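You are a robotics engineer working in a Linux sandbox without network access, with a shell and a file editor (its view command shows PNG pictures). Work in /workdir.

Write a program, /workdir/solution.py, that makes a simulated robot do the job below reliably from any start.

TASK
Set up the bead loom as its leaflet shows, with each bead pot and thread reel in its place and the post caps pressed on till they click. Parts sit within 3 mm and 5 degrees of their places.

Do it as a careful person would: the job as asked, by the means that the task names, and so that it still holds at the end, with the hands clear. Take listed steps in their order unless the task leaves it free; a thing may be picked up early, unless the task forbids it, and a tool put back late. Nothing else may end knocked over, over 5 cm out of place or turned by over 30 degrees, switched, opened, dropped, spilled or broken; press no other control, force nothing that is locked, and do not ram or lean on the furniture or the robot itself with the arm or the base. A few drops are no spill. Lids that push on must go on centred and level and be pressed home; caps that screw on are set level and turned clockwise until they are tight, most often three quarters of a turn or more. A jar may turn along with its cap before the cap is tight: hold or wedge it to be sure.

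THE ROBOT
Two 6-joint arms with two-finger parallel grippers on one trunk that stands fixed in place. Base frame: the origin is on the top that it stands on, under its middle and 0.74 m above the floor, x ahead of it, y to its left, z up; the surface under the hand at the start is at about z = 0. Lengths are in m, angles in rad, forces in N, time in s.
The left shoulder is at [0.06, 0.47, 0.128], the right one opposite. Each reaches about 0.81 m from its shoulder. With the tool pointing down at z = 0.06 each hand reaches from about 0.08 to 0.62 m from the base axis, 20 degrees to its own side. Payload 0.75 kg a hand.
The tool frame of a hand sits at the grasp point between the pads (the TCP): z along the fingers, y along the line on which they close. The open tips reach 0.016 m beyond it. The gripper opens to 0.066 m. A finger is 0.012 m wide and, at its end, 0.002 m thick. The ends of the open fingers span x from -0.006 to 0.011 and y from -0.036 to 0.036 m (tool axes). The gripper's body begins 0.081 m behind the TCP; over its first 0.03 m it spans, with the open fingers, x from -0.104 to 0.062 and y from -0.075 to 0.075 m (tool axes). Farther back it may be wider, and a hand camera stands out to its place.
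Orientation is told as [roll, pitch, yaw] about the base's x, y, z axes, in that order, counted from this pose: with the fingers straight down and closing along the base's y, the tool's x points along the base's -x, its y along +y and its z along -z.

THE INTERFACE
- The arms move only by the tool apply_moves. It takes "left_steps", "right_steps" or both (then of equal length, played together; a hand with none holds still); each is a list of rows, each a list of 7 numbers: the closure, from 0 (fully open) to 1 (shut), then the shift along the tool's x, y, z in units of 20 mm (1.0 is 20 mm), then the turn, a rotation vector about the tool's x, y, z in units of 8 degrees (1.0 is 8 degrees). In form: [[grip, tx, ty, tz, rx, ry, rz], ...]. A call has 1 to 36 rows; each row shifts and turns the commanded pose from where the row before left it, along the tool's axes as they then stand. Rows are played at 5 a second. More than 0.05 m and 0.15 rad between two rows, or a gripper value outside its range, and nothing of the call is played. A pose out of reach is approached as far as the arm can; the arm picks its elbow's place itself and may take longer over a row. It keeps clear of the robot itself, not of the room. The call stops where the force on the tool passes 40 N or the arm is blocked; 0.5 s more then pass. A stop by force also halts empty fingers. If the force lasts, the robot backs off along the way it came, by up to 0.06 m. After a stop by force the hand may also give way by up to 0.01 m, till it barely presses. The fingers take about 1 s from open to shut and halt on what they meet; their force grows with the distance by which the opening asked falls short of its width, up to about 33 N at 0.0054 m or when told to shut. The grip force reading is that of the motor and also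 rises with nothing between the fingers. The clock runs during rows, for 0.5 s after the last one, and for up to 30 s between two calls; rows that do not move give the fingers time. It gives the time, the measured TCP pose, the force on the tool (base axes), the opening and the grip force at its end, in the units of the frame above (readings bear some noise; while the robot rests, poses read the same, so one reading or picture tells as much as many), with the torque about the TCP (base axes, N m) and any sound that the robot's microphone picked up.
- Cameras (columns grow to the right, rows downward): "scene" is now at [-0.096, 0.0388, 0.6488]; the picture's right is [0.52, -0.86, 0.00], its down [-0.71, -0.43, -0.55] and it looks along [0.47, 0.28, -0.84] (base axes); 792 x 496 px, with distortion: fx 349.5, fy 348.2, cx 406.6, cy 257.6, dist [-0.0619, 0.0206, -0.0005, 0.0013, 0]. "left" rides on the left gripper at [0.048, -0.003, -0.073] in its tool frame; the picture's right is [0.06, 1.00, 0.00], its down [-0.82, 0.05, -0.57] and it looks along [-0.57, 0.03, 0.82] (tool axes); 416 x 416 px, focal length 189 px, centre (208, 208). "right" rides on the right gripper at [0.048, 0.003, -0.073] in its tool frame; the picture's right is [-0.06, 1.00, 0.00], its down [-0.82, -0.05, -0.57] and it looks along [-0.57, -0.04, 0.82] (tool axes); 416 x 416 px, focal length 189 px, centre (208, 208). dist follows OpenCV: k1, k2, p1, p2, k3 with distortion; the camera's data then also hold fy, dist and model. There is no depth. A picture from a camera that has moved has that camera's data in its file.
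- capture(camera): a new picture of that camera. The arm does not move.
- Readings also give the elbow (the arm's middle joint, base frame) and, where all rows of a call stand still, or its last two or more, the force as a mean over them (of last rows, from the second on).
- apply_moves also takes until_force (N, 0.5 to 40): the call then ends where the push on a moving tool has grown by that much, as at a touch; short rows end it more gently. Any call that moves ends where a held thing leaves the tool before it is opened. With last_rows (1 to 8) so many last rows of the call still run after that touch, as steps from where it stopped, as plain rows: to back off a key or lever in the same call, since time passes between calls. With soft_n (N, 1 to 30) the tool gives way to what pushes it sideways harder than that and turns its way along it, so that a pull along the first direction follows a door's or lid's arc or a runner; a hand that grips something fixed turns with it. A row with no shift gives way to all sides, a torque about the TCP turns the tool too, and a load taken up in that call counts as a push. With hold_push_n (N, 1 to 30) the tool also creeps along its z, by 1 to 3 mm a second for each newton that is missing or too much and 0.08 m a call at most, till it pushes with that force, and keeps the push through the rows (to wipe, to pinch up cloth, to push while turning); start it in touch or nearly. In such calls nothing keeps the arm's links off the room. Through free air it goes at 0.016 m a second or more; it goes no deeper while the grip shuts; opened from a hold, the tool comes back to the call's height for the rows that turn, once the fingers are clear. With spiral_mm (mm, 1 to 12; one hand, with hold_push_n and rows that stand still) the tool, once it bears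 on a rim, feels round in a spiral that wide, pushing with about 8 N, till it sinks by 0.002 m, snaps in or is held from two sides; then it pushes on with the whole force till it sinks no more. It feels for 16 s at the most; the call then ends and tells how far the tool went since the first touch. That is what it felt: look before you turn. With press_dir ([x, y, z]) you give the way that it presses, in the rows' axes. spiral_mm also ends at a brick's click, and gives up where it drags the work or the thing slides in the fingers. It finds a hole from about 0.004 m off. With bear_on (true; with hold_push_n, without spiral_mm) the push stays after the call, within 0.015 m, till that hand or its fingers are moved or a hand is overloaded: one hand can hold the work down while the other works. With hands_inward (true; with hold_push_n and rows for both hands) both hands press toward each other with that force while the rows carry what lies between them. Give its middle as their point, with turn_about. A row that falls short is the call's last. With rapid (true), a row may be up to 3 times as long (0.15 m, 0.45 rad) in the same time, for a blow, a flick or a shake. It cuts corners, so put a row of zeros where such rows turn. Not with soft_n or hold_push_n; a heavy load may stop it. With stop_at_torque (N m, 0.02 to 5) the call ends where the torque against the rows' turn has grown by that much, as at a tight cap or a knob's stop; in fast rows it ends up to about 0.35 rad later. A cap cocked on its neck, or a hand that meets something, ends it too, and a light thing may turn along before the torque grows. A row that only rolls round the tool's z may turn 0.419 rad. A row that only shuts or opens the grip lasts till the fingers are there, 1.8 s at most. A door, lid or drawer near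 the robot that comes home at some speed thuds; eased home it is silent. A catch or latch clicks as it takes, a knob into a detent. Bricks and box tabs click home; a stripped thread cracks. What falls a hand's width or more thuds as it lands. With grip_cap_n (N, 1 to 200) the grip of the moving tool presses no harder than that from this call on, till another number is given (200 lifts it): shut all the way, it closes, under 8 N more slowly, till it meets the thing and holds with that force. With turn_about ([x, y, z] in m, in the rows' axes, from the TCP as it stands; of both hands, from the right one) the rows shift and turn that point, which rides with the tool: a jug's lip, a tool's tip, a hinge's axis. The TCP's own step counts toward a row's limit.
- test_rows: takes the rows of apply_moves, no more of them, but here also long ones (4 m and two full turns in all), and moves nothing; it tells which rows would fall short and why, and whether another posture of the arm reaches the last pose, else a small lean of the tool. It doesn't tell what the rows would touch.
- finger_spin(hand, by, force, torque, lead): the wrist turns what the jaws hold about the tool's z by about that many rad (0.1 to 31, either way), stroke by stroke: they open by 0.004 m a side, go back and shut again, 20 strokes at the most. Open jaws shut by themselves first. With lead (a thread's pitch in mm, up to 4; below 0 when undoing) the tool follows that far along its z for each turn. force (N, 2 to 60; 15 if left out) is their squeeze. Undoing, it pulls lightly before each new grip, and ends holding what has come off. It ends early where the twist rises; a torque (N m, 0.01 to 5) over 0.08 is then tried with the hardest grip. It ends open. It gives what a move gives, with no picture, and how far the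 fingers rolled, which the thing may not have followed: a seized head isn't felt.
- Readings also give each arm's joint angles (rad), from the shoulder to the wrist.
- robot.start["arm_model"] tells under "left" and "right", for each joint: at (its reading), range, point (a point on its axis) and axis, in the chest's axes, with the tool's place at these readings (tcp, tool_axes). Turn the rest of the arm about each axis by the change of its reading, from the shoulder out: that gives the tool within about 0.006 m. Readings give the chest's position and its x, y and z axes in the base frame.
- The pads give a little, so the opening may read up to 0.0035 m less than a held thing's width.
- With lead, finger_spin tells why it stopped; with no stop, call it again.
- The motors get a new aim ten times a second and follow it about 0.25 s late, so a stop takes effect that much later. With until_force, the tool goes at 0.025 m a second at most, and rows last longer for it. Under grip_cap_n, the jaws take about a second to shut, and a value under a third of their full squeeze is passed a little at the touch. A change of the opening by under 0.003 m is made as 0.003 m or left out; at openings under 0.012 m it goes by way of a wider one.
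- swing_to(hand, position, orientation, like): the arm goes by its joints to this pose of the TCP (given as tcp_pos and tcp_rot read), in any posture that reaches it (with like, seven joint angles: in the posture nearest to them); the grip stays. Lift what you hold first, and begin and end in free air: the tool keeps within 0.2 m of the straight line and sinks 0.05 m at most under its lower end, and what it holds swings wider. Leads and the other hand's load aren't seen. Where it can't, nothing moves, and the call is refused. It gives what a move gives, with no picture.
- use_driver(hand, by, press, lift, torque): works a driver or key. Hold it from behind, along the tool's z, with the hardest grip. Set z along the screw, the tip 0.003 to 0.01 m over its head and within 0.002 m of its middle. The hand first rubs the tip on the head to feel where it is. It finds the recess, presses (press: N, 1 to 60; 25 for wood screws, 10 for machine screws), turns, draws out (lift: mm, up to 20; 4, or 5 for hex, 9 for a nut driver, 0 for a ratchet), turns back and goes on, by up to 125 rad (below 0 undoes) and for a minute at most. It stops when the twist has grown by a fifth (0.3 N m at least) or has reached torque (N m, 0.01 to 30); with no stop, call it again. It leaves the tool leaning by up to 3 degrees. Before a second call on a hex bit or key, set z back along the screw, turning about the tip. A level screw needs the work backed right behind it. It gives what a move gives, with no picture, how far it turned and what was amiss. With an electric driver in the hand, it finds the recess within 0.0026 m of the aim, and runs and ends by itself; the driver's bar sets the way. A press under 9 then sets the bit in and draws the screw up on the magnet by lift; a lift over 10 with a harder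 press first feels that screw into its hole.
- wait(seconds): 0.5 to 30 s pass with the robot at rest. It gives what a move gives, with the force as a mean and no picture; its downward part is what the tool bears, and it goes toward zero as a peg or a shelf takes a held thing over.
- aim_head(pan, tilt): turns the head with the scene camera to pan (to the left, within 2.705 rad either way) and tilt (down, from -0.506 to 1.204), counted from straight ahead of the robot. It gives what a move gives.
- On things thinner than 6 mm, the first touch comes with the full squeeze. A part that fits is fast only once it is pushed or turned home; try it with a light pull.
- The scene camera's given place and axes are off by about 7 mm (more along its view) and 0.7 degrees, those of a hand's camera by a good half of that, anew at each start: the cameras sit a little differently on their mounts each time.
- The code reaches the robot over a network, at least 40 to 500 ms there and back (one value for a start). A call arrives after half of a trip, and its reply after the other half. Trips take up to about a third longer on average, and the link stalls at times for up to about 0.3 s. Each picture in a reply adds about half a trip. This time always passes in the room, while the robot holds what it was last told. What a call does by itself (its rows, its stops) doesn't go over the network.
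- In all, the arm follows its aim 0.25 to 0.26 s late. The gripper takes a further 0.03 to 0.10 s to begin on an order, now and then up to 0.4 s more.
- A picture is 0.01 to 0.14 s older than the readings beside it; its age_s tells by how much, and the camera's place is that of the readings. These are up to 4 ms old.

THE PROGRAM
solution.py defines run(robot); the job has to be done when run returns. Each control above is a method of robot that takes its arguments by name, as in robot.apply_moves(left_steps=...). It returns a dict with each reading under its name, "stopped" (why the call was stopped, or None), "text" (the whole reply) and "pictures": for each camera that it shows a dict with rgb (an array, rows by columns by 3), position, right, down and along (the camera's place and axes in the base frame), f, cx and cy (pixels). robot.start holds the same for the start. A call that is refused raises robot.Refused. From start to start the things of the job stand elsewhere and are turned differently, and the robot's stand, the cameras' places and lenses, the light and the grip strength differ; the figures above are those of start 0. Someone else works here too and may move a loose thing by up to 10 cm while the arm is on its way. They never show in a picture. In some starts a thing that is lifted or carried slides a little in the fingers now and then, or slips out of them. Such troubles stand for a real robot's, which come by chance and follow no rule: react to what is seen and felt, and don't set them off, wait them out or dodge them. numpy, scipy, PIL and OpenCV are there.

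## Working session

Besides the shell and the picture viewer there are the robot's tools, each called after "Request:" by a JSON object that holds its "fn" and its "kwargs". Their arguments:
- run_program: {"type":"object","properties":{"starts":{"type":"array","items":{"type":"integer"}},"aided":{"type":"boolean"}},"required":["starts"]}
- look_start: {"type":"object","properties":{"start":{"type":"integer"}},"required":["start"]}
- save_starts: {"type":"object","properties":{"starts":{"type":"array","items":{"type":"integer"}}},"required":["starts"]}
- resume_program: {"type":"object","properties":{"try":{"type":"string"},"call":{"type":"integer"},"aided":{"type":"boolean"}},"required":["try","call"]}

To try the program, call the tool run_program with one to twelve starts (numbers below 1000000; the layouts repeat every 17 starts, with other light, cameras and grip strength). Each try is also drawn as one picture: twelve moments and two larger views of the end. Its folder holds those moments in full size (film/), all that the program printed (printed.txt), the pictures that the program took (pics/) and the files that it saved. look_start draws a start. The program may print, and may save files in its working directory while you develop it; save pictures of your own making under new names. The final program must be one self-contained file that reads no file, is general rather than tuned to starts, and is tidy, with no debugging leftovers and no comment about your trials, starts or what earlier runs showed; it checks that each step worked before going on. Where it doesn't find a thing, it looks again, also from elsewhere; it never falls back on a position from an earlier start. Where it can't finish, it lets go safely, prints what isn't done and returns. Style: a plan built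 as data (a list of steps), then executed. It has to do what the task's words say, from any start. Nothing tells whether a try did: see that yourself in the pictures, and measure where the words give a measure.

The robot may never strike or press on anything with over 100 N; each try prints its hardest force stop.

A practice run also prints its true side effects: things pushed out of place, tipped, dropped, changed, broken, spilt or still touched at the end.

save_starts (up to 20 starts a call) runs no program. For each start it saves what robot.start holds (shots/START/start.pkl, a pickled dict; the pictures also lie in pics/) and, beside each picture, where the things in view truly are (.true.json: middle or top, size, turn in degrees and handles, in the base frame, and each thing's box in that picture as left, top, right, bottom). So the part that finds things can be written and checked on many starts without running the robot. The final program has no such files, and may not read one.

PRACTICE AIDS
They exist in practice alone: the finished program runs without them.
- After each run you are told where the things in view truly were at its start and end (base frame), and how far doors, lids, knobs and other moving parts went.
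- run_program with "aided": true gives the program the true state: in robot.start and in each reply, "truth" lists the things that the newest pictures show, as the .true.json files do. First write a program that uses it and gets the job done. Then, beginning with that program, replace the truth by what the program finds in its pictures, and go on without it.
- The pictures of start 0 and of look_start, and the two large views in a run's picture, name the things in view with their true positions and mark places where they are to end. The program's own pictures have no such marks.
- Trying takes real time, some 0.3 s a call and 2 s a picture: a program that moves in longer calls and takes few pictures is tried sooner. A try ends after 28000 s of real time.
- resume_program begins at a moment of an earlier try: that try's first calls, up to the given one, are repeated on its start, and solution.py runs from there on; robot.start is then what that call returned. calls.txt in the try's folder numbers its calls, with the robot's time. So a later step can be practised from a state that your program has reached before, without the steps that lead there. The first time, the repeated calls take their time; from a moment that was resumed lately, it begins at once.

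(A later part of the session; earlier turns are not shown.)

```bash
cd /workdir; cat src/i_job.py
```

```text
# ---------------------------------------------------------------- the job

# The leaflet's steps, in its order.
CORNERS = [(a * 145, b * 46) for a in BOTH for b in BOTH]
PLAN = [
    Step("red pot", (-56, -26, 14), 6),
    Step("white pot", (0, -26, 14), 6),
    Step("blue pot", (56, -26, 14), 6),
    Step("black reel", (-35, 36, 19), 26.7, drop=17),
    Step("yellow reel", (35, 36, 19), 26.7, drop=17),
    *[Step("comb", (side * 102, 0, 30), 11.7) for side in BOTH],
    *[Step("post", (x, y, 32), 12.2) for x, y in CORNERS],
    *[Step("roller", (side * 145, 0, 41.7), 25.7) for side in BOTH],
    *[Step("cap", (x, y, 64), 8, clicks=True) for x, y in CORNERS],
]
MOST_ACTIONS, MOST_SETBACKS = 30, 6       # for one step
LOOKS_A_HUNT = 8


class Fitting:
    """Brings a held part into its place. Heights count from where it is home."""
    TILT = np.radians(20)

    def __init__(self, bench, hold, step):
        self.bench, self.arm, self.load, self.step = bench, hold.arm, bench.load, step
        self.like, self.depth = inverse(bench.goal(step)) @ hold.part, step.depth * MM

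    def tool(self, height, way=UP, out=0.0, tilt=0.0):
        """The tool's pose with the part shifted by `out` along the way, and tilted to hang lower on that side."""
        foot = upright(0, 0, -self.step.kind.half[2])
        aside = frame(None, out * way + height * UP) @ foot @ frame(turn(tilt * np.cross(UP, way))) @ inverse(foot)
        return self.bench.goal(self.step) @ aside @ self.like @ self.load.tool()

    @property
    def height(self):
        return self.load.body(self.arm.pose).at[2] - self.bench.goal(self.step)[2, 3]

    def error(self): return mm(difference(self.load.body(self.arm.pose).pose, self.bench.goal(self.step) @ self.like)) + " " + truth_near(self.bench.goal(self.step))  #D

    def lower(self, look):
        """Lowers the part straight in, and feels for the way where it stalls."""
        arm, tool, depth = self.arm, self.tool, self.depth
        arm.follow((tool(depth + 0.035), 0.015))
        arm.creep(tool(depth + 0.019), tool(depth + 0.009))
        look()
        arm.creep(tool(depth + 0.005), tool(depth + 0.0015))
        log("at entry", self.error())  #D
        self.bench.calibration.loosen("loom", [0.0007, 0.0007, 0.004])
        for height in (depth - 0.006, -0.002):
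            arm.follow((nudged(tool(height), arm.bias), 0.0025), may_stop=True)
            log("entered", self.error(), arm.force)  #D
            if self.height > max(height, 0) + 0.003 or not arm.aim_known:
                arm.press(8, -UP, spiral_mm=3)
                log("spiral", self.error(), arm.force, [v for k, v in arm.reply.items() if "went" in k])  #D
                self.bench.calibration.loosen("loom", [0.002, 0.002, 0.01])
                if 0.002 < self.height < depth - 0.003:
                    arm.touch(-(self.height + 0.008) * UP, 6)
                break

    def corners(self):
        """The ways to the corners that the part can be hooked on by; those in line with the arm first."""
        arm, obstacles, costs = self.arm, self.bench.obstacles(), {}
        for corner in itertools.product(BOTH, BOTH, [0]):
            way = unit(np.array(corner))
            tools = [self.tool(self.depth + height, way, out, self.TILT)
                     for height, out in ((0.037, 0.02), (0.007, 0.02), (0.002, 0))]
            if min(map(arm.margin, tools)) > 0:
                across = about_z(arm.chain.angles(tools[2])[0])[:, 1] @ self.bench.goal(self.step)[:3, :3] @ way
                costs[corner] = 2 * abs(across) + max(obstacles.crowding(tool, self.load.width) for tool in tools)
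        return [unit(np.array(corner)) for corner in sorted(costs, key=costs.get) if costs[corner] < TOUCH_COST]

    def hook_on(self, way, look):
        """For a lid with sharp edges: tilts it, draws its low corner up to the post, and rolls it level round that."""
        arm, tilt, draw = self.arm, self.TILT, -0.005

        def ramp(out, above=0.0):
            return self.tool(self.depth + 0.002 + 0.25 * max(out, 0) + above, way, out, tilt)
        arm.follow((ramp(0.02, 0.03), 0.015), (ramp(0.02, 0.02), 0.005))
        arm.creep(ramp(0.02, 0.008))
        look()
        arm.creep(*map(ramp, (0.02, 0.014, 0.009, 0.005)))
        log("at corner", way.round(1), self.error())  #D
        self.bench.calibration.loosen("loom", [0.001, 0.001, 0.006])
        legs = [(ramp(draw), 0.002)]
        legs += [(self.tool(self.depth + 0.002 - 0.007 * share, way, draw, tilt * (1 - share)), 0.01)
                 for share in np.arange(1, 9) / 8]
        legs += [(self.tool(0, way, draw / 2), 0.002), (self.tool(-0.002), 0.002)]
        arm.follow(*((nudged(pose, arm.bias), pace) for pose, pace in legs), may_stop=True)
        log("hooked", self.error(), arm.force)  #D
        if 0.002 < self.height < self.depth - 0.001:
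            arm.press(8, -UP)
            log("pushed", self.error(), arm.force)  #D


class Job:
    def __init__(self, robot, plan):
        self.plan, self.bench = plan, Bench(robot, plan)
        self.planner, self.troubles = Planner(self.bench), (Setback, robot.Refused, ValueError, cv2.error)
        self.active, self.ready, self.amiss = None, False, None
        self.clicked, self.put_off, self.setbacks = [], [], {}
        self.random = np.random.default_rng(0)

    # ------------------------------------------------------------ getting about

    def travel(self, arm, goal):
        if self.active not in (None, arm):
            self.park(self.active)
        self.active = arm
        if not self.bench.load:
            arm.set_opening(WIDEST)
        arm.anchor()
        arm.follow(*((pose, 0.045) for pose in clear_path(arm, goal, self.bench.obstacles(), self.bench.load)))

    def park(self, arm):
        berth = frame(TOOL_DOWN, (0.27, arm.chain.shoulder[1], 0.27))
        if arm.chain.angles(arm.reading)[2] < 0.3:      # rows can't bend an elbow that is stretched out
            arm.swing(berth)
        self.travel(arm, berth)
        self.active = arm if self.bench.load else None

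    def withdraw(self):
        """Takes the working hand up and out of the way from wherever it has got to."""
        bench, arm = self.bench, self.active
        if arm:
            if bench.load:
                arm.grip(0)
                if arm.width < bench.load.width / 2:
                    bench.upset[bench.load.kind], bench.load = arm.pose[:3, 3], None
            if not bench.load and arm.closure == 1:
                arm.grip(arm.width + 0.012)
            pose = arm.pose
            clear = shifted(pose, lift_of(bench.load.body(pose))) if bench.load else backed(pose)
            arm.follow((clear, 0.015), may_stop=True)
            self.park(arm)

    # ------------------------------------------------------------ looking

    def survey(self):
        self.withdraw()
        self.bench.survey()

    def look_at_loom(self, arm):
        """Brings the loom's pose and the load's up to date. Gives the view, if the loom is in it."""
        bench, (view, tool) = self.bench, arm.look()
        seen = bench.learn_loom(view, lambda: tool() @ arm.mount, [bench.load.body(tool())] if bench.load else [])
        if bench.load:
            bench.fit_load(view, tool())
        log_view("loom", view, ([bench.load.body(tool())] if bench.load else []) + bench.assembly(), [], "seen %s %s" % (seen, bench.last_support))  #D
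        return view if seen else None

    def check_loom(self, arm):
        if not self.look_at_loom(arm):
            raise Setback("the loom is not where it was")

    def views_of(self, spot, heights, most):
        """Pairs of an arm and a pose that looks at the spot, those of the nearer arm first."""
        obstacles = self.bench.obstacles()
        arms = sorted(self.bench.arms, key=lambda arm: length(arm.chain.shoulder - spot) - 0.15 * (arm is self.active))
        return [(arm, pose) for arm in arms for pose in viewpoints(arm, [spot], heights, obstacles, most)][:most]

    def calibrate(self, arm):
        spots, looks = carry(self.bench.calibration.loom_pose(), [(x, 0, 0) for x in (-0.11, 0, 0.11)]), []
        for pose in viewpoints(arm, spots, (0.15, 0.2), self.bench.obstacles(), 3):
            self.travel(arm, pose)
            looks.append(arm.look())
        if looks:
            self.bench.learn_arm(arm, looks)

    def lookouts(self):
        """Pairs of an arm and a pose, each of which shows the most of where a lost part may still be."""
        bench, obstacles, options = self.bench, self.bench.obstacles(), []
        spots = np.mgrid[0.05:0.5:0.1, -0.3:0.55:0.1, 0:1].reshape(3, -1).T + self.random.uniform(0, 0.1, 3) * [1, 1, 0]
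        for arm in bench.arms:
            view = arm.look()[0]
            for pose in (pose for spot in spots for pose in viewpoints(arm, [spot], [0.18], obstacles, 2)):
                view.pose = pose @ arm.mount
                near = np.linalg.norm(CELLS - view.pose[:3, 3], axis=1) < 0.36
                options.append((arm, pose, bench.in_sight(view) & near))
        leads = sum(np.exp(-np.linalg.norm((CELLS - place)[:, :2], axis=1) / 0.07) for place in bench.upset.values())
        chances = bench.chances * (0.05 + leads)
        while options:
            arm, pose, shown = max(options, key=lambda view: chances @ view[2] * (1 + 0.3 * (view[0] is self.active)))
            chances[shown] *= 0.2
            yield arm, pose

    def examine(self, lead):
        """Looks at what may be a fallen part from close by, where a hand can, and notes how it lies."""
        bench, part = self.bench, lead
        for arm, pose in self.views_of(lead.at, [0.13, 0.15], 1) or self.views_of(lead.at, [0.18], 1):
            self.travel(arm, pose)
            part = bench.fallen(bench.finder_for(arm), lead.kind, lead)
        if part and part.evidence > 16:
            bench.loose.append(part)
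            bench.tumbled.add(part.kind)
            reach = length(part.kind.half) + 0.02
            bench.clutter = [block for block in bench.clutter if length((block.pose[:3, 3] - part.at)[:2]) > reach]
        else:
            bench.doubted.append(lead)

    def hunt(self):
        """Looks through the hands' cameras for the parts that the head has not found."""
        bench = self.bench
        for arm, pose in itertools.islice(self.lookouts(), LOOKS_A_HUNT) if bench.missing() else ():
            self.travel(arm, pose)
            finder = bench.finder_for(arm)
            bench.gather(finder)
            log_survey(bench, finder.view, bench.missing())  #D
            for lead in filter(None, [bench.fallen(finder, kind) for kind in bench.upset if kind in bench.missing()]):
                self.examine(lead)
            if not bench.missing():
                break
        middle = bench.calibration.loom_pose()[:3, 3]
        bench.upset = {kind: bench.upset.get(kind, middle) for kind in bench.missing() if self.ready}

    def prepare(self):
        """Finds everything, and learns where the hands truly are from how they see the loom."""
        for arm in self.bench.arms:
            self.park(arm)
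        self.survey()
        for arm in self.bench.arms:
            self.calibrate(arm)
        self.survey()
        self.hunt()
        self.ready = True

    def unconfirmed(self, steps):
        """Those of the steps whose parts are not seen in their places from any of several viewpoints."""
        bench, seen = self.bench, False
        for arm, pose in self.views_of(np.mean([bench.goal(step)[:3, 3] for step in steps], 0), [0.16], 3):
            self.travel(arm, pose)
            view = self.look_at_loom(arm)
            if view:
                steps, seen = [step for step in steps if not bench.shows_in_place(view, step)], True
            if not steps:
                break
        if not seen:
            raise Setback("the loom is not where it was")
        return steps

    def looks_right(self, step):
        view = self.look_at_loom(self.active)
        return bool(view) and self.bench.shows_in_place(view, step) or not self.unconfirmed([step])

    # ------------------------------------------------------------ taking hold and letting go

    def hover(self, hold, obstacles):
        """Comes down to just above what is to be held, with the fingers as wide as there is room for."""
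        arm, level = hold.arm, hold.tool[2, 3] + hold.grip.depth + 0.02
        if arm.target[2, 3] > level + 0.015:
            arm.set_opening(obstacles.widest_opening(hold.tool, hold.grip.span(hold.roll)))
            arm.follow((backed(hold.tool, level + 0.025), 0.025))
            arm.follow((backed(hold.tool, level), 0.008))

    def close_on(self, hold, obstacles):
        """Lowers the fingers round the thing and shuts them. Gives the grip that they have got."""
        arm, grip, tool = hold.arm, hold.grip, hold.tool
        self.hover(hold, obstacles)
        heights = [grip.depth + 0.007, *(height for height in (0.016, 0.006, 0) if height < grip.depth)]
        arm.creep(*(backed(tool, tool[2, 3] + height) for height in heights))
        slip = carry(inverse(arm.pose), hold.part[:3, 3]) - carry(inverse(tool), hold.part[:3, 3])
        arm.grip(0)
        log("gripped width %.1f off %s" % (arm.width / MM, mm(difference(arm.pose, tool))))  #D
        twins = [other for other in Grip.all_for(grip.kind, hold.part)
                 if other.lean == grip.lean and (other.place == grip.place).all()]
        grip = min([grip, *twins], key=lambda grip: abs(grip.width - 0.0005 - arm.width))
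        if not -0.0038 < arm.width - grip.width < 0.003:
            raise Setback(f"the fingers have not closed on the {grip.kind.name} as they should")
        return Load(**vars(grip), pose=shifted(inverse(grip.tool()), slip * [1, 0, 1]))

    def check_load(self, arm):
        if arm.width < self.bench.load.width / 2:
            raise Setback(f"the {self.bench.load.kind.name} has slipped out of the fingers")

    def let_go(self, arm):
        arm.grip(self.bench.obstacles().widest_opening(arm.pose, arm.width))
        self.bench.load, pose = None, arm.pose
        arm.follow((backed(pose, pose[2, 3] + 0.05), 0.015), (backed(pose), 0.03), may_stop=True)

    def draw_out(self, arm, height):
        """Lifts the load off the loom. If it is wedged, so that the loom comes up too, both are put down again."""
        start, self.bench.load.jolted = arm.pose, True
        arm.follow((shifted(start, height * UP), 0.01))
        free = self.look_at_loom(arm) is not None
        if not free:
            arm.follow((start, 0.004), may_stop=True)
            arm.press(5, -UP, rows=10)
        return free

    # ------------------------------------------------------------ actions

    def pick(self, part, hold):
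        """Takes the part up, unless it turns out to lie so differently that the move has to be planned anew."""
        bench, arm = self.bench, hold.arm
        self.travel(arm, backed(hold.tool))
        for shift in () if part.guessed else (0.014, 0.005):
            bench.spot(arm, part, shift)
            planned, obstacles = hold, bench.obstacles(part)
            poses = [pose for pose in like_poses(part.kind, part.pose)
                     if length(difference(pose, planned.part)[3:]) < 0.35]
            hold = best_hold(arm, planned.grip, poses, obstacles, [planned.roll])
            if hold.cost > planned.cost + 3 or length(hold.part[:3, 3] - planned.part[:3, 3]) > 0.025:
                return arm.follow((backed(arm.target), 0.03))
            self.hover(hold, obstacles)
        try:
            bench.load = self.close_on(hold, bench.obstacles(part))
        except Setback:
            if part.guessed:
                bench.doubt(part)
            raise
        bench.load.askew = part.askew
        bench.loose.remove(part)
        arm.follow((shifted(hold.tool, lift_of(part)), 0.02))
        self.check_load(arm)

    def stand_on_table(self, move):
        bench, hold, arm, load = self.bench, move.put, move.put.arm, self.bench.load
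        self.travel(arm, shifted(hold.tool, lift_of(Body(load.kind, hold.part))))
        self.check_load(arm)
        view, tool = arm.look()
        bench.fit_load(view, tool())
        log_view("held", view, [load.body(tool())], [], "")  #D
        low = shifted(hold.tool, max(-headroom(hold.tool, load.width) - 0.002, 0) * UP)
        if arm.margin(low) < -0.02:
            return
        arm.follow((shifted(low, 0.035 * UP), 0.015))
        arm.creep(shifted(low, 0.02 * UP), shifted(low, 0.01 * UP))
        arm.follow((nudged(shifted(low, 0.001 * UP), arm.bias), 0.003))
        arm.touch(-0.008 * UP, 5)
        log("stood", mm(difference(arm.pose, low)))  #D
        bench.loose.append(Body(load.kind, shifted(move.stop, (load.body(arm.pose).at - move.stop[:3, 3]) * [1, 1, 0])))
        self.let_go(arm)

    def listen(self, arm, step):
        """Counts a click that the arm has set off since it last listened as the step's."""
        if step.clicks and any("snap" in sound or "click" in sound for sound in arm.sounds):
            self.clicked.append(step)
        arm.sounds.clear()
        return step in self.clicked

    def insert(self, hold, step):
        bench, arm, fitting = self.bench, hold.arm, Fitting(self.bench, hold, step)

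        def look():
            self.check_load(arm)
            self.check_loom(arm)
        self.travel(arm, fitting.tool(lift_of(Body(step.kind, hold.part))[2]))
        for attempt in range(4):
            look()
            if arm.margin(fitting.tool(0)) < -0.02:
                return
            arm.anchor()
            arm.sounds.clear()
            ways = fitting.corners() if step.clicks else []
            if ways:
                fitting.hook_on(ways[attempt % len(ways)], look)
            else:
                fitting.lower(look)
            is_in = self.listen(arm, step) or fitting.height < step.drop * MM
            if is_in or not self.draw_out(arm, fitting.depth + 0.04 - fitting.height):
                break
        else:
            raise Setback(f"the {step.part} does not go in")
        self.let_go(arm)
        bench.done.append(step)
        log("let go", truth_near(bench.goal(step)))  #D
        if not self.listen(arm, step) and not step.clicks and not self.looks_right(step):
            bench.reopen(step)

    def press_home(self, step, hold):
        """Presses on the part's top with the shut fingertips till it clicks."""
        bench, arm = self.bench, hold.arm
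        like = inverse(bench.goal(step)) @ hold.tool

        def tool(height):
            return shifted(bench.goal(step) @ like, height * UP)
        self.travel(arm, tool(0.055))
        self.check_loom(arm)
        arm.set_opening(0)
        arm.follow((tool(0.04), 0.008))
        arm.creep(tool(0.024), tool(0.014))
        arm.sounds.clear()
        for newtons in (16, 23, 30):
            arm.press(newtons, -UP, rows=8)
            log("pressed", newtons, mm(difference(arm.pose, tool(0))), arm.force, arm.sounds, truth_near(bench.goal(step)))  #D
            if self.listen(arm, step):
                break
        stands_proud = arm.pose[2, 3] > tool(0.0035)[2, 3]
        arm.follow((shifted(arm.pose, 0.02 * UP), 0.01))
        arm.set_opening(WIDEST)
        arm.follow((tool(0.06), 0.015))
        if not self.listen(arm, step):
            if stands_proud or not self.looks_right(step):
                bench.reopen(step)
            raise Setback(f"the {step.part} has not clicked")

    def drag_loom(self, drag):
        bench, hold, arm = self.bench, drag.pick, drag.pick.arm
        loom, corner = bench.calibration["loom"].copy(), inverse(bench.calibration.loom_pose()) @ hold.part
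        self.travel(arm, backed(hold.tool))
        self.check_loom(arm)
        hold.part = bench.calibration.loom_pose() @ corner
        self.close_on(hold, bench.obstacles())
        arm.follow(*((drag.tool_after(loom, share), 0.004) for share in np.linspace(0.2, 1, 5)))
        bench.calibration["loom"][:] = drag.loom_after(loom, 1)
        bench.calibration.loosen("loom", [0.006, 0.006, 0.05])
        log("dragged", mm(difference(arm.pose, drag.tool_after(loom, 1))), arm.force)  #D
        self.let_go(arm)
        self.survey()

    # ------------------------------------------------------------ steps

    def is_done(self, step):
        return step in (self.clicked if step.clicks else self.bench.done)

    def choose(self, step):
        """The next action that the step needs, with the hold that it uses."""
        bench = self.bench
        if bench.load:
            move = self.planner.next_move(step, self.active)
            log_move(step, move, bench.load)  #D
            return move.put, lambda: self.stand_on_table(move) if move.onward else self.insert(move.put, step)
        if step in bench.done:
            hold = self.planner.poke(step)
            return hold, lambda: self.press_home(step, hold)
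        if step.kind in bench.upset or not any(part.kind is step.kind for part in bench.loose):
            self.hunt()
        parts = [part for part in bench.loose if part.kind is step.kind]
        if not parts:
            raise Setback(f"no {step.part} is in sight")
        move = self.planner.first_move(step, parts)
        log_move(step, move)  #D
        if isinstance(move, Drag):
            return move.pick, lambda: self.drag_loom(move)
        return move.pick if move.put.arm else move.put, lambda: self.pick(move.part, move.pick)

    def advance(self, step):
        checkpoint(self, step)  #D
        if self.bench.suspects and not self.bench.load:
            return self.inspect(self.bench.suspects)
        hold, action = self.choose(step)
        if not np.isfinite(hold.cost):
            raise Setback(f"no way was found to bring the {step.part} to its place")
        try:
            action()
        except Setback:
            self.planner.failed.append(hold)
            raise

    def persist(self, name, action, is_done):
        """Repeats the action till its aim is reached, with a fresh look round after each setback."""
        setbacks, stale = 0, False
        for _ in range(MOST_ACTIONS):
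            if is_done() or setbacks == MOST_SETBACKS:
                break
            try:
                if stale:
                    self.survey()
                stale = False
                action()
            except self.troubles as setback:
                self.setbacks[name] = setback
                log("SETBACK", setback); isinstance(setback, Setback) or log_crash()  #D
                setbacks, stale = setbacks + 1, True
        return is_done()

    def can_begin(self, step):
        """The parts at one end of the loom rest on each other, so each waits for the earlier ones there."""
        earlier = self.plan[:self.plan.index(step)]
        return all(self.is_done(other) for other in earlier if other.place[0] == step.place[0])

    def next_step(self):
        open_steps = (step for step in self.plan if not self.is_done(step) and step not in self.put_off)
        return next(filter(self.can_begin, open_steps), None)

    def inspect(self, steps):
        """Looks the steps' parts over; what is off its place and bears nothing else becomes a step to do again."""
        bench = self.bench
        bare = [step for step in steps
                if not any(cap.place[:2] == step.place[:2] and cap is not step for cap in self.clicked)]
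        groups = [[step for step in bare if round(step.place[0] / 150) == third] for third in (-1, 0, 1)]
        self.amiss = [step for group in groups if group for step in self.unconfirmed(group)]
        bench.suspects = []
        for step in self.amiss:
            bears = any(other.place[0] == step.place[0] and other.place[2] > step.place[2] for other in bench.done)
            if not bears and step not in self.clicked:
                bench.reopen(step)

    def empty_hands(self):
        self.withdraw()
        if self.bench.load:
            self.bench.load.askew = True
            self.advance(self.planner.step_for(self.bench.load.kind))
            self.withdraw()

    def stand_down(self):
        """Ends with both hands empty and clear."""
        self.persist("letting go", self.empty_hands, lambda: not self.active)

    def see_through(self, step):
        """Works at the step for as long as it is the next one; if that leads nowhere, it is put off."""
        if step and not self.persist(step, lambda: self.advance(step), lambda: self.next_step() is not step):
            self.put_off.append(step)
            self.stand_down()

    def work(self):
        """Works through the plan, and a second time through whatever is then still open."""
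        for _ in range(2):
            self.put_off = []
            for _ in range(2 * len(self.plan)):
                self.see_through(self.next_step())
            self.amiss = None
            self.persist("checking", lambda: self.inspect(self.bench.done), lambda: self.amiss is not None)
            if all(map(self.is_done, self.plan)):
                break

    def execute(self):
        """Does the job, and gives the steps that aren't done."""
        for arm in self.bench.arms:
            arm.learn_mount(arm.robot.start["pictures"][arm.side])
        if self.persist("looking round", self.prepare, lambda: self.ready):
            self.work()
        self.stand_down()
        return [step for step in self.plan if not self.is_done(step) or step in (self.amiss or ())]

    def reason(self, step):
        """Why a step isn't done."""
        return self.setbacks.get(step if self.ready else "looking round", "it is not in its place")


def run(robot):
    robot = Logged(robot)  #D
    job = Job(robot, PLAN)
    watch(job)  #D
    undone = job.execute()
    for step in undone:
        print(f"Not done: {step} ({job.reason(step)})")
    if not undone:
        print("The loom is set up.")
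    log_end()  #D
```

```bash
cd /workdir; cat src/g_bench.py
```

```text
# ---------------------------------------------------------------- the table as a whole

HEAD_VIEWS = [(0.25, 1.1), (-0.3, 1.15), (0.7, 1.1)]       # pan and tilt
LEAST_SUPPORT = 0.43        # the share of the loom's outline that a view has to bear out
CELLS = np.mgrid[0:0.6:0.02, -0.4:0.62:0.02, 0.025:0.03].reshape(3, -1).T       # places where a lost part may be


@dataclass(eq=False)
class Step:
    """Puts a part in its place; lengths are in mm."""
    part: str
    place: tuple            # its middle, from the middle of the board's top
    depth: float            # how far it goes in
    drop: float = 4         # from how far above its place it slides home by itself
    clicks: bool = False

    @property
    def kind(self):
        return KINDS[self.part]

    def __str__(self):
        return f"{self.part} at {self.place[0]}, {self.place[1]} mm"


def overlap(body, other, gap=0.0):
    """Whether two things' footprints come closer than the gap."""
    if length(body.at[:2] - other.at[:2]) > length(body.kind.half) + length(other.kind.half) + gap:
        return False
    corners = (np.vstack([carry(thing.pose, solid.corners) for solid in thing.solids]) for thing in (body, other))
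    outlines = [cv2.convexHull(np.float32(points[:, :2] / MM))[:, 0] for points in corners]
    sides = np.vstack([np.roll(outline, 1, 0) - outline for outline in outlines])
    mine, theirs = (outline @ unit(sides[:, ::-1] * [1, -1]).T for outline in outlines)
    return np.maximum(mine.min(0) - theirs.max(0), theirs.min(0) - mine.max(0)).max() * MM < gap


class Bench:
    """What is known of the loom, the parts on it, the loose parts and the other things on the table."""

    def __init__(self, robot, plan):
        self.robot, self.plan, self.calibration = robot, plan, Calibration()
        self.arms = [Arm(robot, side, self.calibration) for side in SIDES]
        self.done, self.loose, self.leaflets, self.clutter, self.doubted = [], [], [], [], []
        self.head, self.loom_found, self.load = None, False, None
        self.suspects = []                      # done steps whose parts the head has not seen in their places
        self.upset = {}                         # for each kind that may have fallen, about where
        self.tumbled = set()                    # the kinds of which one has been found fallen
        self.chances = np.ones(len(CELLS))      # how well each cell may still hide a part

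    def goal(self, step):
        return self.calibration.loom_pose() @ frame(None, (step.place + BOARD_TOP * UP) * MM)

    def assembly(self, ahead=()):
        """The loom with the parts that are on it, and those of the steps `ahead`."""
        steps = dict.fromkeys([*self.done, *ahead])
        return [Body(LOOM, self.calibration.loom_pose())] + [Body(step.kind, self.goal(step)) for step in steps]

    def things(self, *without, ahead=()):
        loom = self.assembly(ahead) if self.loom_found else []
        return loom + self.leaflets + [part for part in self.loose if part not in without]

    def obstacles(self, *without, ahead=()):
        blocks = [block for thing in self.things(*without, ahead=ahead) for block in Block.around(thing)]
        return Obstacles(fixed_blocks(self.arms) + self.clutter + blocks)

    def is_free(self, body, without=None, gap=-0.004):
        return not any(overlap(body, thing, gap) for thing in self.things(without))

    def can_lie(self, body):
        """Whether the body would rest on the table or on something, without reaching into anything."""
        obstacles = Obstacles([block for thing in self.things() for block in Block.around(thing)])
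        borne = body.at[2] - body.rise < 0.01 or obstacles.gaps(body.filling(1)).min() < 0.007
        return borne and obstacles.gaps(body.filling(0.6)).min() > -0.002

    def has_room_for_loom(self):
        """Whether the loom, where it is taken to be, is clear of everything but the loose parts."""
        loom = self.assembly()[0]
        board = carry(loom.pose, np.mgrid[-1:1:21j, -1:1:9j, 0:1].reshape(3, -1).T * LOOM.half)
        leaflets = [block for leaflet in self.leaflets for block in Block.around(leaflet)]
        blocks = fixed_blocks(self.arms) + self.clutter + leaflets
        return Obstacles(blocks).gaps(board).min() > -0.005

    def learn_loom(self, view, camera, others=()):
        """Fits the loom and the parts on it to a view, and gives the fit's support, or 0 if the loom is not there.

        `camera` tells the view's pose under the calibration."""
        calibration, before = self.calibration, self.calibration.belief
        fits = [(LEAST_SUPPORT, before)]
        for slack in (0, 0.003, 0.008):
            calibration.belief = before
            calibration.loosen("loom", [slack, slack, 5 * slack])
            support = calibration.learn(view, self.assembly(), [*self.loose, *others],
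                                        lambda: (camera(), calibration.loom_pose()))
            fits.append((support - 8 * slack, calibration.belief))
            if support > 0.66:
                break
        self.last_support = [round(fit[0], 2) for fit in fits[1:]]  #D
        support, calibration.belief = max(fits, key=lambda fit: fit[0])
        view.pose = camera()
        return support * (support > LEAST_SUPPORT)

    def learn_arm(self, arm, looks):
        """Takes an arm's first looks at the loom in, in the order that fits best, since an early misfit would stick."""
        calibration, before, outcomes = self.calibration, self.calibration.belief, []
        for first in range(len(looks)):
            calibration.belief, support = before, 0
            for view, tool in looks[first:] + looks[:first]:
                support += self.learn_loom(view, lambda: tool() @ arm.mount)
                calibration.fade((arm.side, "flex"), 0.5)
            outcomes.append((support, calibration.belief))
        log("calibrated", arm.side, [round(float(outcome[0]), 2) for outcome in outcomes]); self.outcomes = outcomes  #D
        support, calibration.belief = max(outcomes, key=lambda outcome: outcome[0])
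        if not support:
            raise Setback(f"the {arm.side} hand does not see the loom")

    # ------------------------------------------------------------ from the head

    def head_view(self, aim):
        if aim != self.head:
            self.robot.aim_head(pan=aim[0], tilt=aim[1])
            self.head = aim
        view = View(self.robot.capture(camera="scene")["pictures"]["scene"])

        def camera():
            return view.told_pose @ nudged(np.eye(4), self.calibration["scene"])
        view.pose = camera()
        mask_robot(view, self.arms)
        self.loom_found = self.loom_found and self.learn_loom(view, camera) > 0
        if not self.loom_found:
            loom = Finder(view).find_loom()
            if loom.support > 0.4:
                self.calibration.fade("loom", 0)
                self.calibration["loom"][:] = *loom.at[:2], yaw_of(loom.pose)
                self.loom_found = self.learn_loom(view, camera) > 0
        return view

    def trust_in(self, sighting):
        doubts = sum(doubt.kind is sighting.kind and length(doubt.at - sighting.at) < 0.015 for doubt in self.doubted)
        return sighting.merit * 0.8 ** doubts

    def missing(self):
        """The kinds of the parts whose places are not known, one entry for each part."""
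        wanted = [step.kind for step in self.plan if step not in self.done]
        for part in self.loose + [self.load] * bool(self.load):
            wanted.remove(part.kind)
        return wanted

    def admit(self, part):
        if part.kind in self.missing() and (part.askew or self.is_free(part)):
            self.loose.append(part)

    def gather(self, finder, earlier=()):
        """Takes the likeliest sightings for the missing parts; one that may have fallen needs a closer look."""
        wanted = self.missing()
        sightings = [sighting for kind in dict.fromkeys(wanted)
                     for sighting in finder.find(kind, 2 * wanted.count(kind) + 3)]
        for sighting in sorted(sightings, key=self.trust_in, reverse=True):
            stood = any(part.kind is sighting.kind and not part.askew and length(part.at - sighting.at) < 0.02
                        for part in earlier)
            if self.trust_in(sighting) > 0.4 and (stood or sighting.kind not in self.upset):
                self.admit(sighting)

    def in_sight(self, view):
        """Which of the cells a view shows."""
        offsets = CELLS - view.pose[:3, 3]
        shown = view.shows(view.project(CELLS), 20) & (offsets @ view.pose[:3, 2] > 0.05)
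        reach = cast_rays(view, unit(offsets[shown]), self.things())[0]
        shown[shown] = reach > np.linalg.norm(offsets[shown], axis=1) - 0.01
        return shown

    def gaps_in_assembly(self, view):
        """The done steps whose parts a view should show and does not."""
        assembly = self.assembly()
        poses = [body.pose for body in assembly]
        fit = refine(view, assembly, self.loose, lambda values: (view.pose, poses), [0.0], [1.0], (2,))
        return list(itertools.compress(self.done, ((fit.support < 0.35) & (fit.seen > 15))[1:]))

    def survey(self):
        """Finds the loom, the leaflets and the loose parts afresh, turning the head while any are missing."""
        earlier, first = self.loose, None
        self.loose, self.chances = [part for part in earlier if part.askew], np.ones(len(CELLS))
        for aim in HEAD_VIEWS:
            view = self.head_view(aim)
            if self.loom_found:
                finder = Finder(view, self.assembly() + [part for part in self.loose if part.askew])
                if not first:
                    first, self.suspects = finder, self.gaps_in_assembly(view)
                if not self.done and finder is first:
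                    self.arms[0].wall = self.arms[1].wall = find_wall(finder) or self.arms[0].wall
                    log("wall %.3f" % self.arms[0].wall)  #D
                for leaflet in [] if self.leaflets else finder.find_leaflets():
                    self.leaflets += [leaflet] * self.is_free(leaflet)
                self.gather(finder, earlier)
                columns = view.project(CELLS[:, None] - np.outer([0.005, 0.012, 0.02], UP))
                bare = finder.likeness("table", columns).min(1) > 0.5
                self.chances[bare & self.in_sight(view)] *= 0.3
                log_survey(self, view, self.missing())  #D
                if not self.missing():
                    break
        for part in earlier:
            if part not in self.doubted + self.loose:
                self.admit(part)
        if not self.loom_found:
            raise Setback("the loom is not in sight")
        self.clutter = unknown_blocks(first, self.things(), self.arms[0].wall)

    # ------------------------------------------------------------ from a hand

    def finder_for(self, arm, *without):
        """Looks from the hand, and brings the loom's pose up to date if enough of it is in the view."""
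        (view, tool), loom = arm.look(), self.assembly()[0]
        in_view = Outline(view, [loom], self.things()[1:]).strength.sum() > 120
        if in_view and not self.learn_loom(view, lambda: tool() @ arm.mount):
            log_view("loom", view, self.assembly(), self.loose, "not seen while spotting")  #D
            if length(loom.at - view.pose[:3, 3]) < 0.36:
                raise Setback("the loom is not where it was")
        return Finder(view, [thing for thing in self.things(*without) if thing.kind is not LEAFLET])

    def doubt(self, part):
        """Notes that a loose part is not where it was taken to be."""
        self.doubted.append(part)
        if part.askew:
            self.loose.remove(part)
            self.upset[part.kind] = part.at

    def spot(self, arm, part, shift):
        """Looks from the hand for a loose part that should be within about `shift` of where it was last seen."""
        kind, finder, stands = part.kind, self.finder_for(arm, part), abs(part.pose[2, 2]) > 0.9
        swing = 0 if kind.round and stands else min(1.5 * shift / length(kind.half), 0.8)
        angles = (0, np.pi / 2) if stands and kind.shape in ("post", "cap") else (0,)
        guesses = [spun(part.pose, angle) for angle in angles]
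        found = [finder.settle(finder.confirm(kind, pose, shift, swing)) for pose in guesses]
        if max(sighting.merit for sighting in found) < 0.5 and not part.askew:
            nearby = finder.find(kind, 4, near=part.at, within=0.13)
            found += [finder.settle(other) for other in nearby if self.is_free(other, part)]
        best = max(found, key=lambda sighting: (sighting.passable, overlap(sighting, part), sighting.merit))
        if kind in self.tumbled and kind.shape not in ("reel", "roller"):
            upended = finder.settle(Sighting(kind, best.pose @ frame(RESTS[3])))
            best = upended if upended.evidence > 1.05 * best.evidence + 4 else best
        log_view("spot", finder.view, [best], finder.known, "merit %.2f support %.2f moved %s" % (best.merit, best.support, mm(difference(best.pose, part.pose))))  #D
        if not best.passable:
            self.doubt(part)
            raise Setback(f"the {kind.name} is not where it was")
        part.pose = best.pose

    def fallen(self, finder, kind, lead=None):
        """The likeliest sighting, any way up, of a part that may have fallen; None where there is none."""
        def is_new(sighting):
            rays = unit(sighting.filling(0.7) - finder.view.pose[:3, 3])
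            return (cast_rays(finder.view, rays, self.loose + self.leaflets)[3] >= 0).mean() < 0.35
        found = [sighting for sighting in finder.find_fallen(kind, lead)
                 if sighting.passable and self.trust_in(sighting) > 0.3 and self.can_lie(sighting) and is_new(sighting)]
        best = max(found, key=lambda sighting: sighting.evidence, default=None)
        if best: log_view("fallen", finder.view, [best], finder.known, "merit %.2f support %.2f evidence %.0f tilt %.0f at %s" % (best.merit, best.support, best.evidence, np.degrees(lean_of(best.pose)), mm(best.at)))  #D
        return best if best and best.evidence > 7 else None

    def fit_load(self, view, tool):
        """Finds how the load sits in the fingers, which it may have slid in."""
        load, camera, pivot, others = self.load, view.pose, frame(None, GRIP_POINT), self.things()

        def fit_from(start, spread):
            def in_hand(values):
                return pivot @ nudged(np.eye(4), start + values) @ inverse(pivot) @ load.pose
            fit = locate(view, [load.body(tool)], others, lambda values: (camera, [tool @ in_hand(values)]),
                         spread, 0.15)
            slide = length((start + fit.values) * [100, 0, 100, 0, 8, 0])
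            return fit.support[0] - 0.06 * np.sqrt(slide), in_hand(fit.values)
        fits = [fit_from(np.zeros(6), [0.001, 0.0004, 0.0012, 0.006, 0.012, 0.006])]
        down, twists = unit(tool[2, :3] * [-1, 0, -1]), np.arange(-3, 4) * 0.12 if load.askew or load.jolted else [0]
        for drop, twist in itertools.product(np.arange(-4, 17, 5) * MM, twists) if fits[0][0] < 0.8 else ():
            fits.append(fit_from(np.r_[drop * down, 0, twist, 0], [0.002, 0.0004, 0.002, 0.01, 0.04, 0.01]))
        score, best = max(fits, key=lambda fit: fit[0])
        log("held first %.2f best %.2f change %s" % (fits[0][0], score, mm(difference(best, load.pose))))  #D
        if score > 0.3:
            load.pose = best

    def shows_in_place(self, view, step):
        """Whether a view shows the step's part in its place, rather than off it or not fully in."""
        camera, goal, others = view.pose, self.goal(step), self.things()
        part = others.pop(1 + self.done.index(step))

        def fit_from(start):
            fit = locate(view, [part], others, lambda values: (camera, [nudged(goal, start + values)]),
                         [0.002] * 3 + [0.04] * 3, 0.15)
            return fit.support[0] * (fit.seen[0] > 30) - 0.12 * (start[2] > 0), start + fit.values
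        heights = np.array([0, 0.5, 1]) * max(step.depth, 12) * MM
        support, off = max((fit_from(np.r_[0, 0, height, 0, 0, 0]) for height in heights), key=lambda fit: fit[0])
        log_view("check", view, [Body(step.kind, nudged(goal, off))], others, "%s support %.2f off %s" % (step, support, mm(off)))  #D
        return support > 0.5 and length(off[:3]) < 0.0025 and length(off[3:]) < np.radians(4)

    def reopen(self, step):
        """Counts the step's part as loose again, lying somehow on its place."""
        self.done.remove(step)
        self.loose.append(Body(step.kind, shifted(self.goal(step), 0.004 * UP), guessed=True))
```

```bash
cd /workdir; cat src/h_moves.py
```

```text
# ---------------------------------------------------------------- choosing moves

RELAY_COST, TURN_COST = 2.5, 14.0


@dataclass
class Move:
    """A part taken up and put down with one grip."""
    part: Body
    pick: Hold
    put: Hold
    stop: np.ndarray = None     # the pose on the table in which it ends, if not in the part's place
    onward: float = 0.0         # the cost of what is then left to do

    @property
    def cost(self):
        return self.pick.cost + self.put.cost + self.onward


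@dataclass
class Drag:
    """The loom slid along the table by a hold on one corner."""
    pick: Hold
    pull: np.ndarray

    def loom_after(self, loom, share):
        """The loom's x, y and yaw after a share of the pull; it trails behind the corner."""
        step, gyration = share * self.pull[:2] / 4, 0.012
        for count in range(4):
            lever = self.pick.part[:2, 3] + count * step - loom[:2]
            shift = (gyration * step + lever * (lever @ step)) / (gyration + lever @ lever)
            loom = loom + np.r_[shift, (lever[0] * shift[1] - lever[1] * shift[0]) / gyration]
        return loom

    def tool_after(self, loom, share):
        return nudged(self.pick.tool, np.r_[share * self.pull, 0, 0, (self.loom_after(loom, share) - loom)[2]])


def steadied(put):
    """Adds to the cost of fitting a reel with a stretched arm, which shakes enough to wedge it on its pin."""
    if put.arm and put.grip.kind.shape == "reel":
        put.cost += 10 * max(1.4 - put.arm.chain.angles(put.tool)[2], 0)
    return put


class Planner:
    """Chooses the hand and the grip, and what has to be done first where no grip will do."""

    def __init__(self, bench):
        self.bench, self.failed = bench, []

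    def hold(self, arm, grip, poses, obstacles, rolls=ROLLS[:1]):
        return best_hold(arm, grip, poses, obstacles, rolls, [hold.tool for hold in self.failed if hold.arm is arm])

    def holds(self, kind, pose, obstacles, picking=False):
        """The best hold for each arm and grip."""
        poses = like_poses(kind, pose)
        return (self.hold(arm, grip, poses, obstacles, grip.rolls if picking else ROLLS[:1])
                for grip in Grip.all_for(kind, pose) for arm in self.bench.arms)

    def can_pick(self, part, *without, ahead=()):
        obstacles = self.bench.obstacles(part, *without, ahead=ahead)
        return any(hold.cost < TOUCH_COST for hold in self.holds(part.kind, part.pose, obstacles, True))

    def can_put(self, step, *without):
        obstacles = self.bench.obstacles(*without, ahead=self.bench.plan[:self.bench.plan.index(step)])
        return any(hold.cost < TOUCH_COST for hold in self.holds(step.kind, self.bench.goal(step), obstacles))

    def free_spots(self, part):
        """Spots on the table where the part could stand, the roomiest first."""
        obstacles = self.bench.obstacles(part)
        spots = np.mgrid[0.14:0.46:0.025, -0.2:0.5:0.025].reshape(2, -1).T
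        room = np.array([obstacles.gaps(np.array([[x, y, 0.005], [x, y, 0.03]])).min() for x, y in spots])
        return [spots[number] for number in np.argsort(-room) if room[number] > part.kind.half[:2].min() + 0.016]

    def onward(self, pose, kind, puts, obstacles):
        """The cost of taking a part on from a pose on the table: to one of the puts, or a quarter turn upright."""
        poses, turns = like_poses(kind, pose), kind.turns_from(pose[2, :3])
        if not turns:
            return min((put.cost + self.hold(put.arm, put.grip, poses, obstacles).cost for put in puts), default=np.inf)
        better = [rest for rest in kind.rests if kind.turns_from(rest[2]) < turns]
        grips = [grip for grip in Grip.all_for(kind, pose) if any(map(grip.suits, better))]
        return min(self.hold(arm, grip, [pose], obstacles).cost for grip in grips for arm in self.bench.arms)

    def relay(self, best, part, picks, puts, worst=np.inf):
        """A move cheaper than `best`, if any, that stands the part where another grip or the other hand takes it on."""
        bench, kind = self.bench, part.kind
        picks, puts = (sorted((hold for hold in holds if hold.arm), key=cost_of) for holds in (picks, puts))
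        now, later, spots = bench.obstacles(part), bench.obstacles(part, ahead=bench.plan), self.free_spots(part)
        for rest in sorted(kind.rests, key=lambda rest: kind.turns_from(rest[2])):
            turns, suited = kind.turns_from(rest[2]), [pick for pick in picks if pick.grip.suits(rest)]
            yaws = np.arange(12 if abs(rest[2, 2]) < 0.5 else 1 if kind.round else 6) * np.pi / 6
            choices = list(itertools.product(spots, yaws)) if suited else []
            righted = turns < kind.turns_from(part.pose[2, :3])
            for count, ((x, y), yaw) in enumerate(choices):
                pose, toll = kind.standing(x, y, yaw, rest), RELAY_COST + TURN_COST * turns
                least = toll + suited[0].cost + (puts[0].cost if puts else worst)
                if best.cost < least + 1 + 4 * (1 + turns) * count / len(choices):
                    break
                onward = toll + min(self.onward(pose, kind, puts[:5], later), TURN_COST - 2 if righted else worst)
                if onward + suited[0].cost < best.cost and bench.is_free(Body(kind, pose), part, 0.016):
                    for pick in itertools.takewhile(lambda pick: onward + pick.cost < best.cost, suited):
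                        put = self.hold(pick.arm, pick.grip, like_poses(kind, pose), now)
                        best = cheapest([best, Move(part, pick, put, pose, onward)])
        return best

    def bring(self, part, step, direct=True):
        """The move that brings a loose part to the step's place, or to where it is easier to take from."""
        obstacles = self.bench.obstacles(part)
        picks = list(self.holds(part.kind, part.pose, obstacles, True))
        puts = list(map(steadied, self.holds(part.kind, self.bench.goal(step), obstacles)))
        direct = direct and not part.askew
        best = cheapest(Move(part, pick, put if direct else Hold(np.inf)) for pick, put in zip(picks, puts))
        return best, picks, puts

    def step_for(self, kind):
        return next(step for step in self.bench.plan if step.kind is kind and step not in self.bench.done)

    def set_aside(self, part):
        move, picks, puts = self.bring(part, self.step_for(part.kind), direct=False)
        return self.relay(move, part, picks, puts)

    def first_move(self, step, parts):
        """What an empty hand should do for the step: mostly, to bring one of the parts."""
        bench, goal = self.bench, self.bench.goal(step)
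        parts = [part for part in parts if part.askew] or parts
        options = sorted((self.bring(part, step) for part in parts), key=lambda option: option[0].cost)
        best = options[0][0]
        for move, picks, puts in options:
            best = self.relay(best, move.part, picks, puts)
        others = [part for part in bench.loose if part is not best.part]
        near_goal, near_part = ([part for part in others if length(part.at - spot) < 0.18]
                                for spot in (goal[:3, 3], best.part.at))
        if not self.can_put(step, best.part):
            in_the_way = [part for part in near_goal if self.can_put(step, best.part, part)]
            drag = not in_the_way and self.drag(step)
            if drag:
                return drag
        elif best.pick.cost > TOUCH_COST:
            in_the_way = [part for part in near_part if self.can_pick(best.part, part)]
        else:
            in_the_way = [part for part in near_goal if not self.can_pick(part, *others, best.part, ahead=[step])]
        moves = (self.set_aside(part) for part in in_the_way)
        return next((move for move in moves if max(move.pick.cost, move.put.cost) < TOUCH_COST), best)

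    def next_move(self, step, arm):
        """Where the part in the hand should be put down."""
        bench, load, obstacles = self.bench, self.bench.load, self.bench.obstacles()
        direct = load.kind is step.kind and step not in bench.done and not load.askew
        goal = bench.goal(step if direct else self.step_for(load.kind))
        put = steadied(self.hold(arm, load, like_poses(load.kind, goal), obstacles)) if direct else Hold(np.inf)
        move = Move(load.body(arm.pose), Hold(0, arm, load), put)
        puts = map(steadied, self.holds(load.kind, goal, obstacles))
        return self.relay(move, move.part, [move.pick], puts, worst=4 * TOUCH_COST)

    def poke(self, step):
        """The hold that presses most nearly straight on a placed part."""
        poses, obstacles = turns_of(self.bench.goal(step), np.pi / 10), self.bench.obstacles()
        return cheapest(self.hold(arm, Poke(step.kind, lean), poses, obstacles)
                        for arm in self.bench.arms for lean in LEANS)

    def drag(self, step):
        """The least drag that lets the hands get at all places that are left, if there is one."""
        bench, obstacles = self.bench, self.bench.obstacles()
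        loom, drags = bench.calibration["loom"], []
        start, left = loom.copy(), [other for other in [step, *bench.plan] if other not in bench.done]
        for post in (post for post in bench.plan if post.part == "post"):
            kind = post.kind if post in bench.done else PEG
            pose = shifted(bench.goal(post), (kind.half - post.kind.half)[2] * UP)
            hold = cheapest(self.holds(kind, pose, obstacles))
            drags += [Drag(hold, reach * about_z(angle)[:, 0]) for reach in np.arange(0.02, 0.15, 0.015)
                      for angle in np.arange(12) * np.pi / 6 if hold.cost < TOUCH_COST]

        def effort(drag):
            change = drag.loom_after(start, 1) - start
            return max(length(change[:2]) / 0.05, abs(change[2]) / 0.52) + drag.pick.cost / 30

        def will_do(drag):
            loom[:] = drag.loom_after(start, 0.85)
            return (drag.pick.arm.margin(drag.tool_after(start, 1)) > 0 and bench.has_room_for_loom()
                    and all(self.can_put(other, *bench.loose) for other in left))
        best = next(filter(will_do, sorted(drags, key=effort)), None)
        loom[:] = start
        return best


def path_through(arm, stations):
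    """Tool poses a row apart that lead by the joints from station to station, never lower than the straight way."""
    chain, poses = arm.chain, []
    for start, end in zip(stations, stations[1:]):
        first, last = chain.angles(start), chain.angles(end)
        count = int(np.ceil(max(length(end[:3, 3] - start[:3, 3]) / 0.035, length(last - first) / 0.125, 1)))
        for share in np.arange(1, count + 1) / count:
            pose = chain.pose(first + share * (last - first))
            pose = shifted(pose, max(start[2, 3] + share * (end[2, 3] - start[2, 3]) - pose[2, 3], 0) * UP)
            outward = about_z(chain.angles(pose)[0])[:, 0]
            pushed = (shifted(pose, out * outward) for out in np.arange(0, 0.15, 0.004))
            poses.append(next((pose for pose in pushed if chain.leftmost(chain.angles(pose)) < arm.wall), pose))
    return poses


def clear_path(arm, goal, obstacles, load=None):
    """A path to the goal that keeps the hand and its load clear of things."""
    chain, start = arm.chain, arm.target
    points = hand_points(round(arm.width / MM))[0]
    if load:
        points = np.vstack([points, *(carry(load.pose, solid.corners) for solid in load.kind.solids)])

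    def clearance(poses):
        return min(obstacles.gaps(carry(pose, points)).min() for pose in poses)

    def drawn_in(pose, share):
        angles = chain.angles(pose)
        return chain.pose(angles + share * (np.r_[angles[0], -0.2, 1.7, 0, 1.6, angles[5]] - angles))
    enough, best = min(0.025, 0.9 * clearance([start, goal])), (-np.inf, None)
    for share in (0, 0.3, 0.6, 1):
        stations = [start, drawn_in(start, share), drawn_in(goal, share), goal] if share else [start, goal]
        path = path_through(arm, stations)
        best = max(best, (clearance(path), path), key=lambda option: option[0])
        if best[0] >= enough:
            break
    return best[1]


def viewpoints(arm, spots, heights, obstacles, most):
    """Tool poses from which the hand's camera looks at one of the spots, in postures that differ as much as may be."""
    poses, taken = [], []
    for spot, height, yaw, lean in itertools.product(spots, heights, np.arange(-3, 3.1, 0.5), (-0.6, -0.3, 0, 0.3)):
        rotation = about_z(yaw) @ about_y(lean) @ TOOL_DOWN
        sight = rotation @ unit(np.array([-0.35, 0, 1]))
        pose = frame(rotation, spot + sight * (height - spot[2]) / sight[2])
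        if arm.margin(pose) > 0.12 and abs(arm.chain.angles(pose)[5]) < 1.8 and obstacles.crowding(pose, WIDEST) == 0:
            poses.append(pose)
    angles = np.reshape([arm.chain.angles(pose) for pose in poses], (-1, 6)) * [2, 2, 2, 1, 1, 0.5]
    while len(taken) < min(most, len(poses)):
        apart = np.linalg.norm(angles[:, None] - (angles[taken] if taken else angles.mean(0)), axis=2).min(1)
        taken.append(apart.argmax() if taken else apart.argmin())
    return [poses[number] for number in taken]
```

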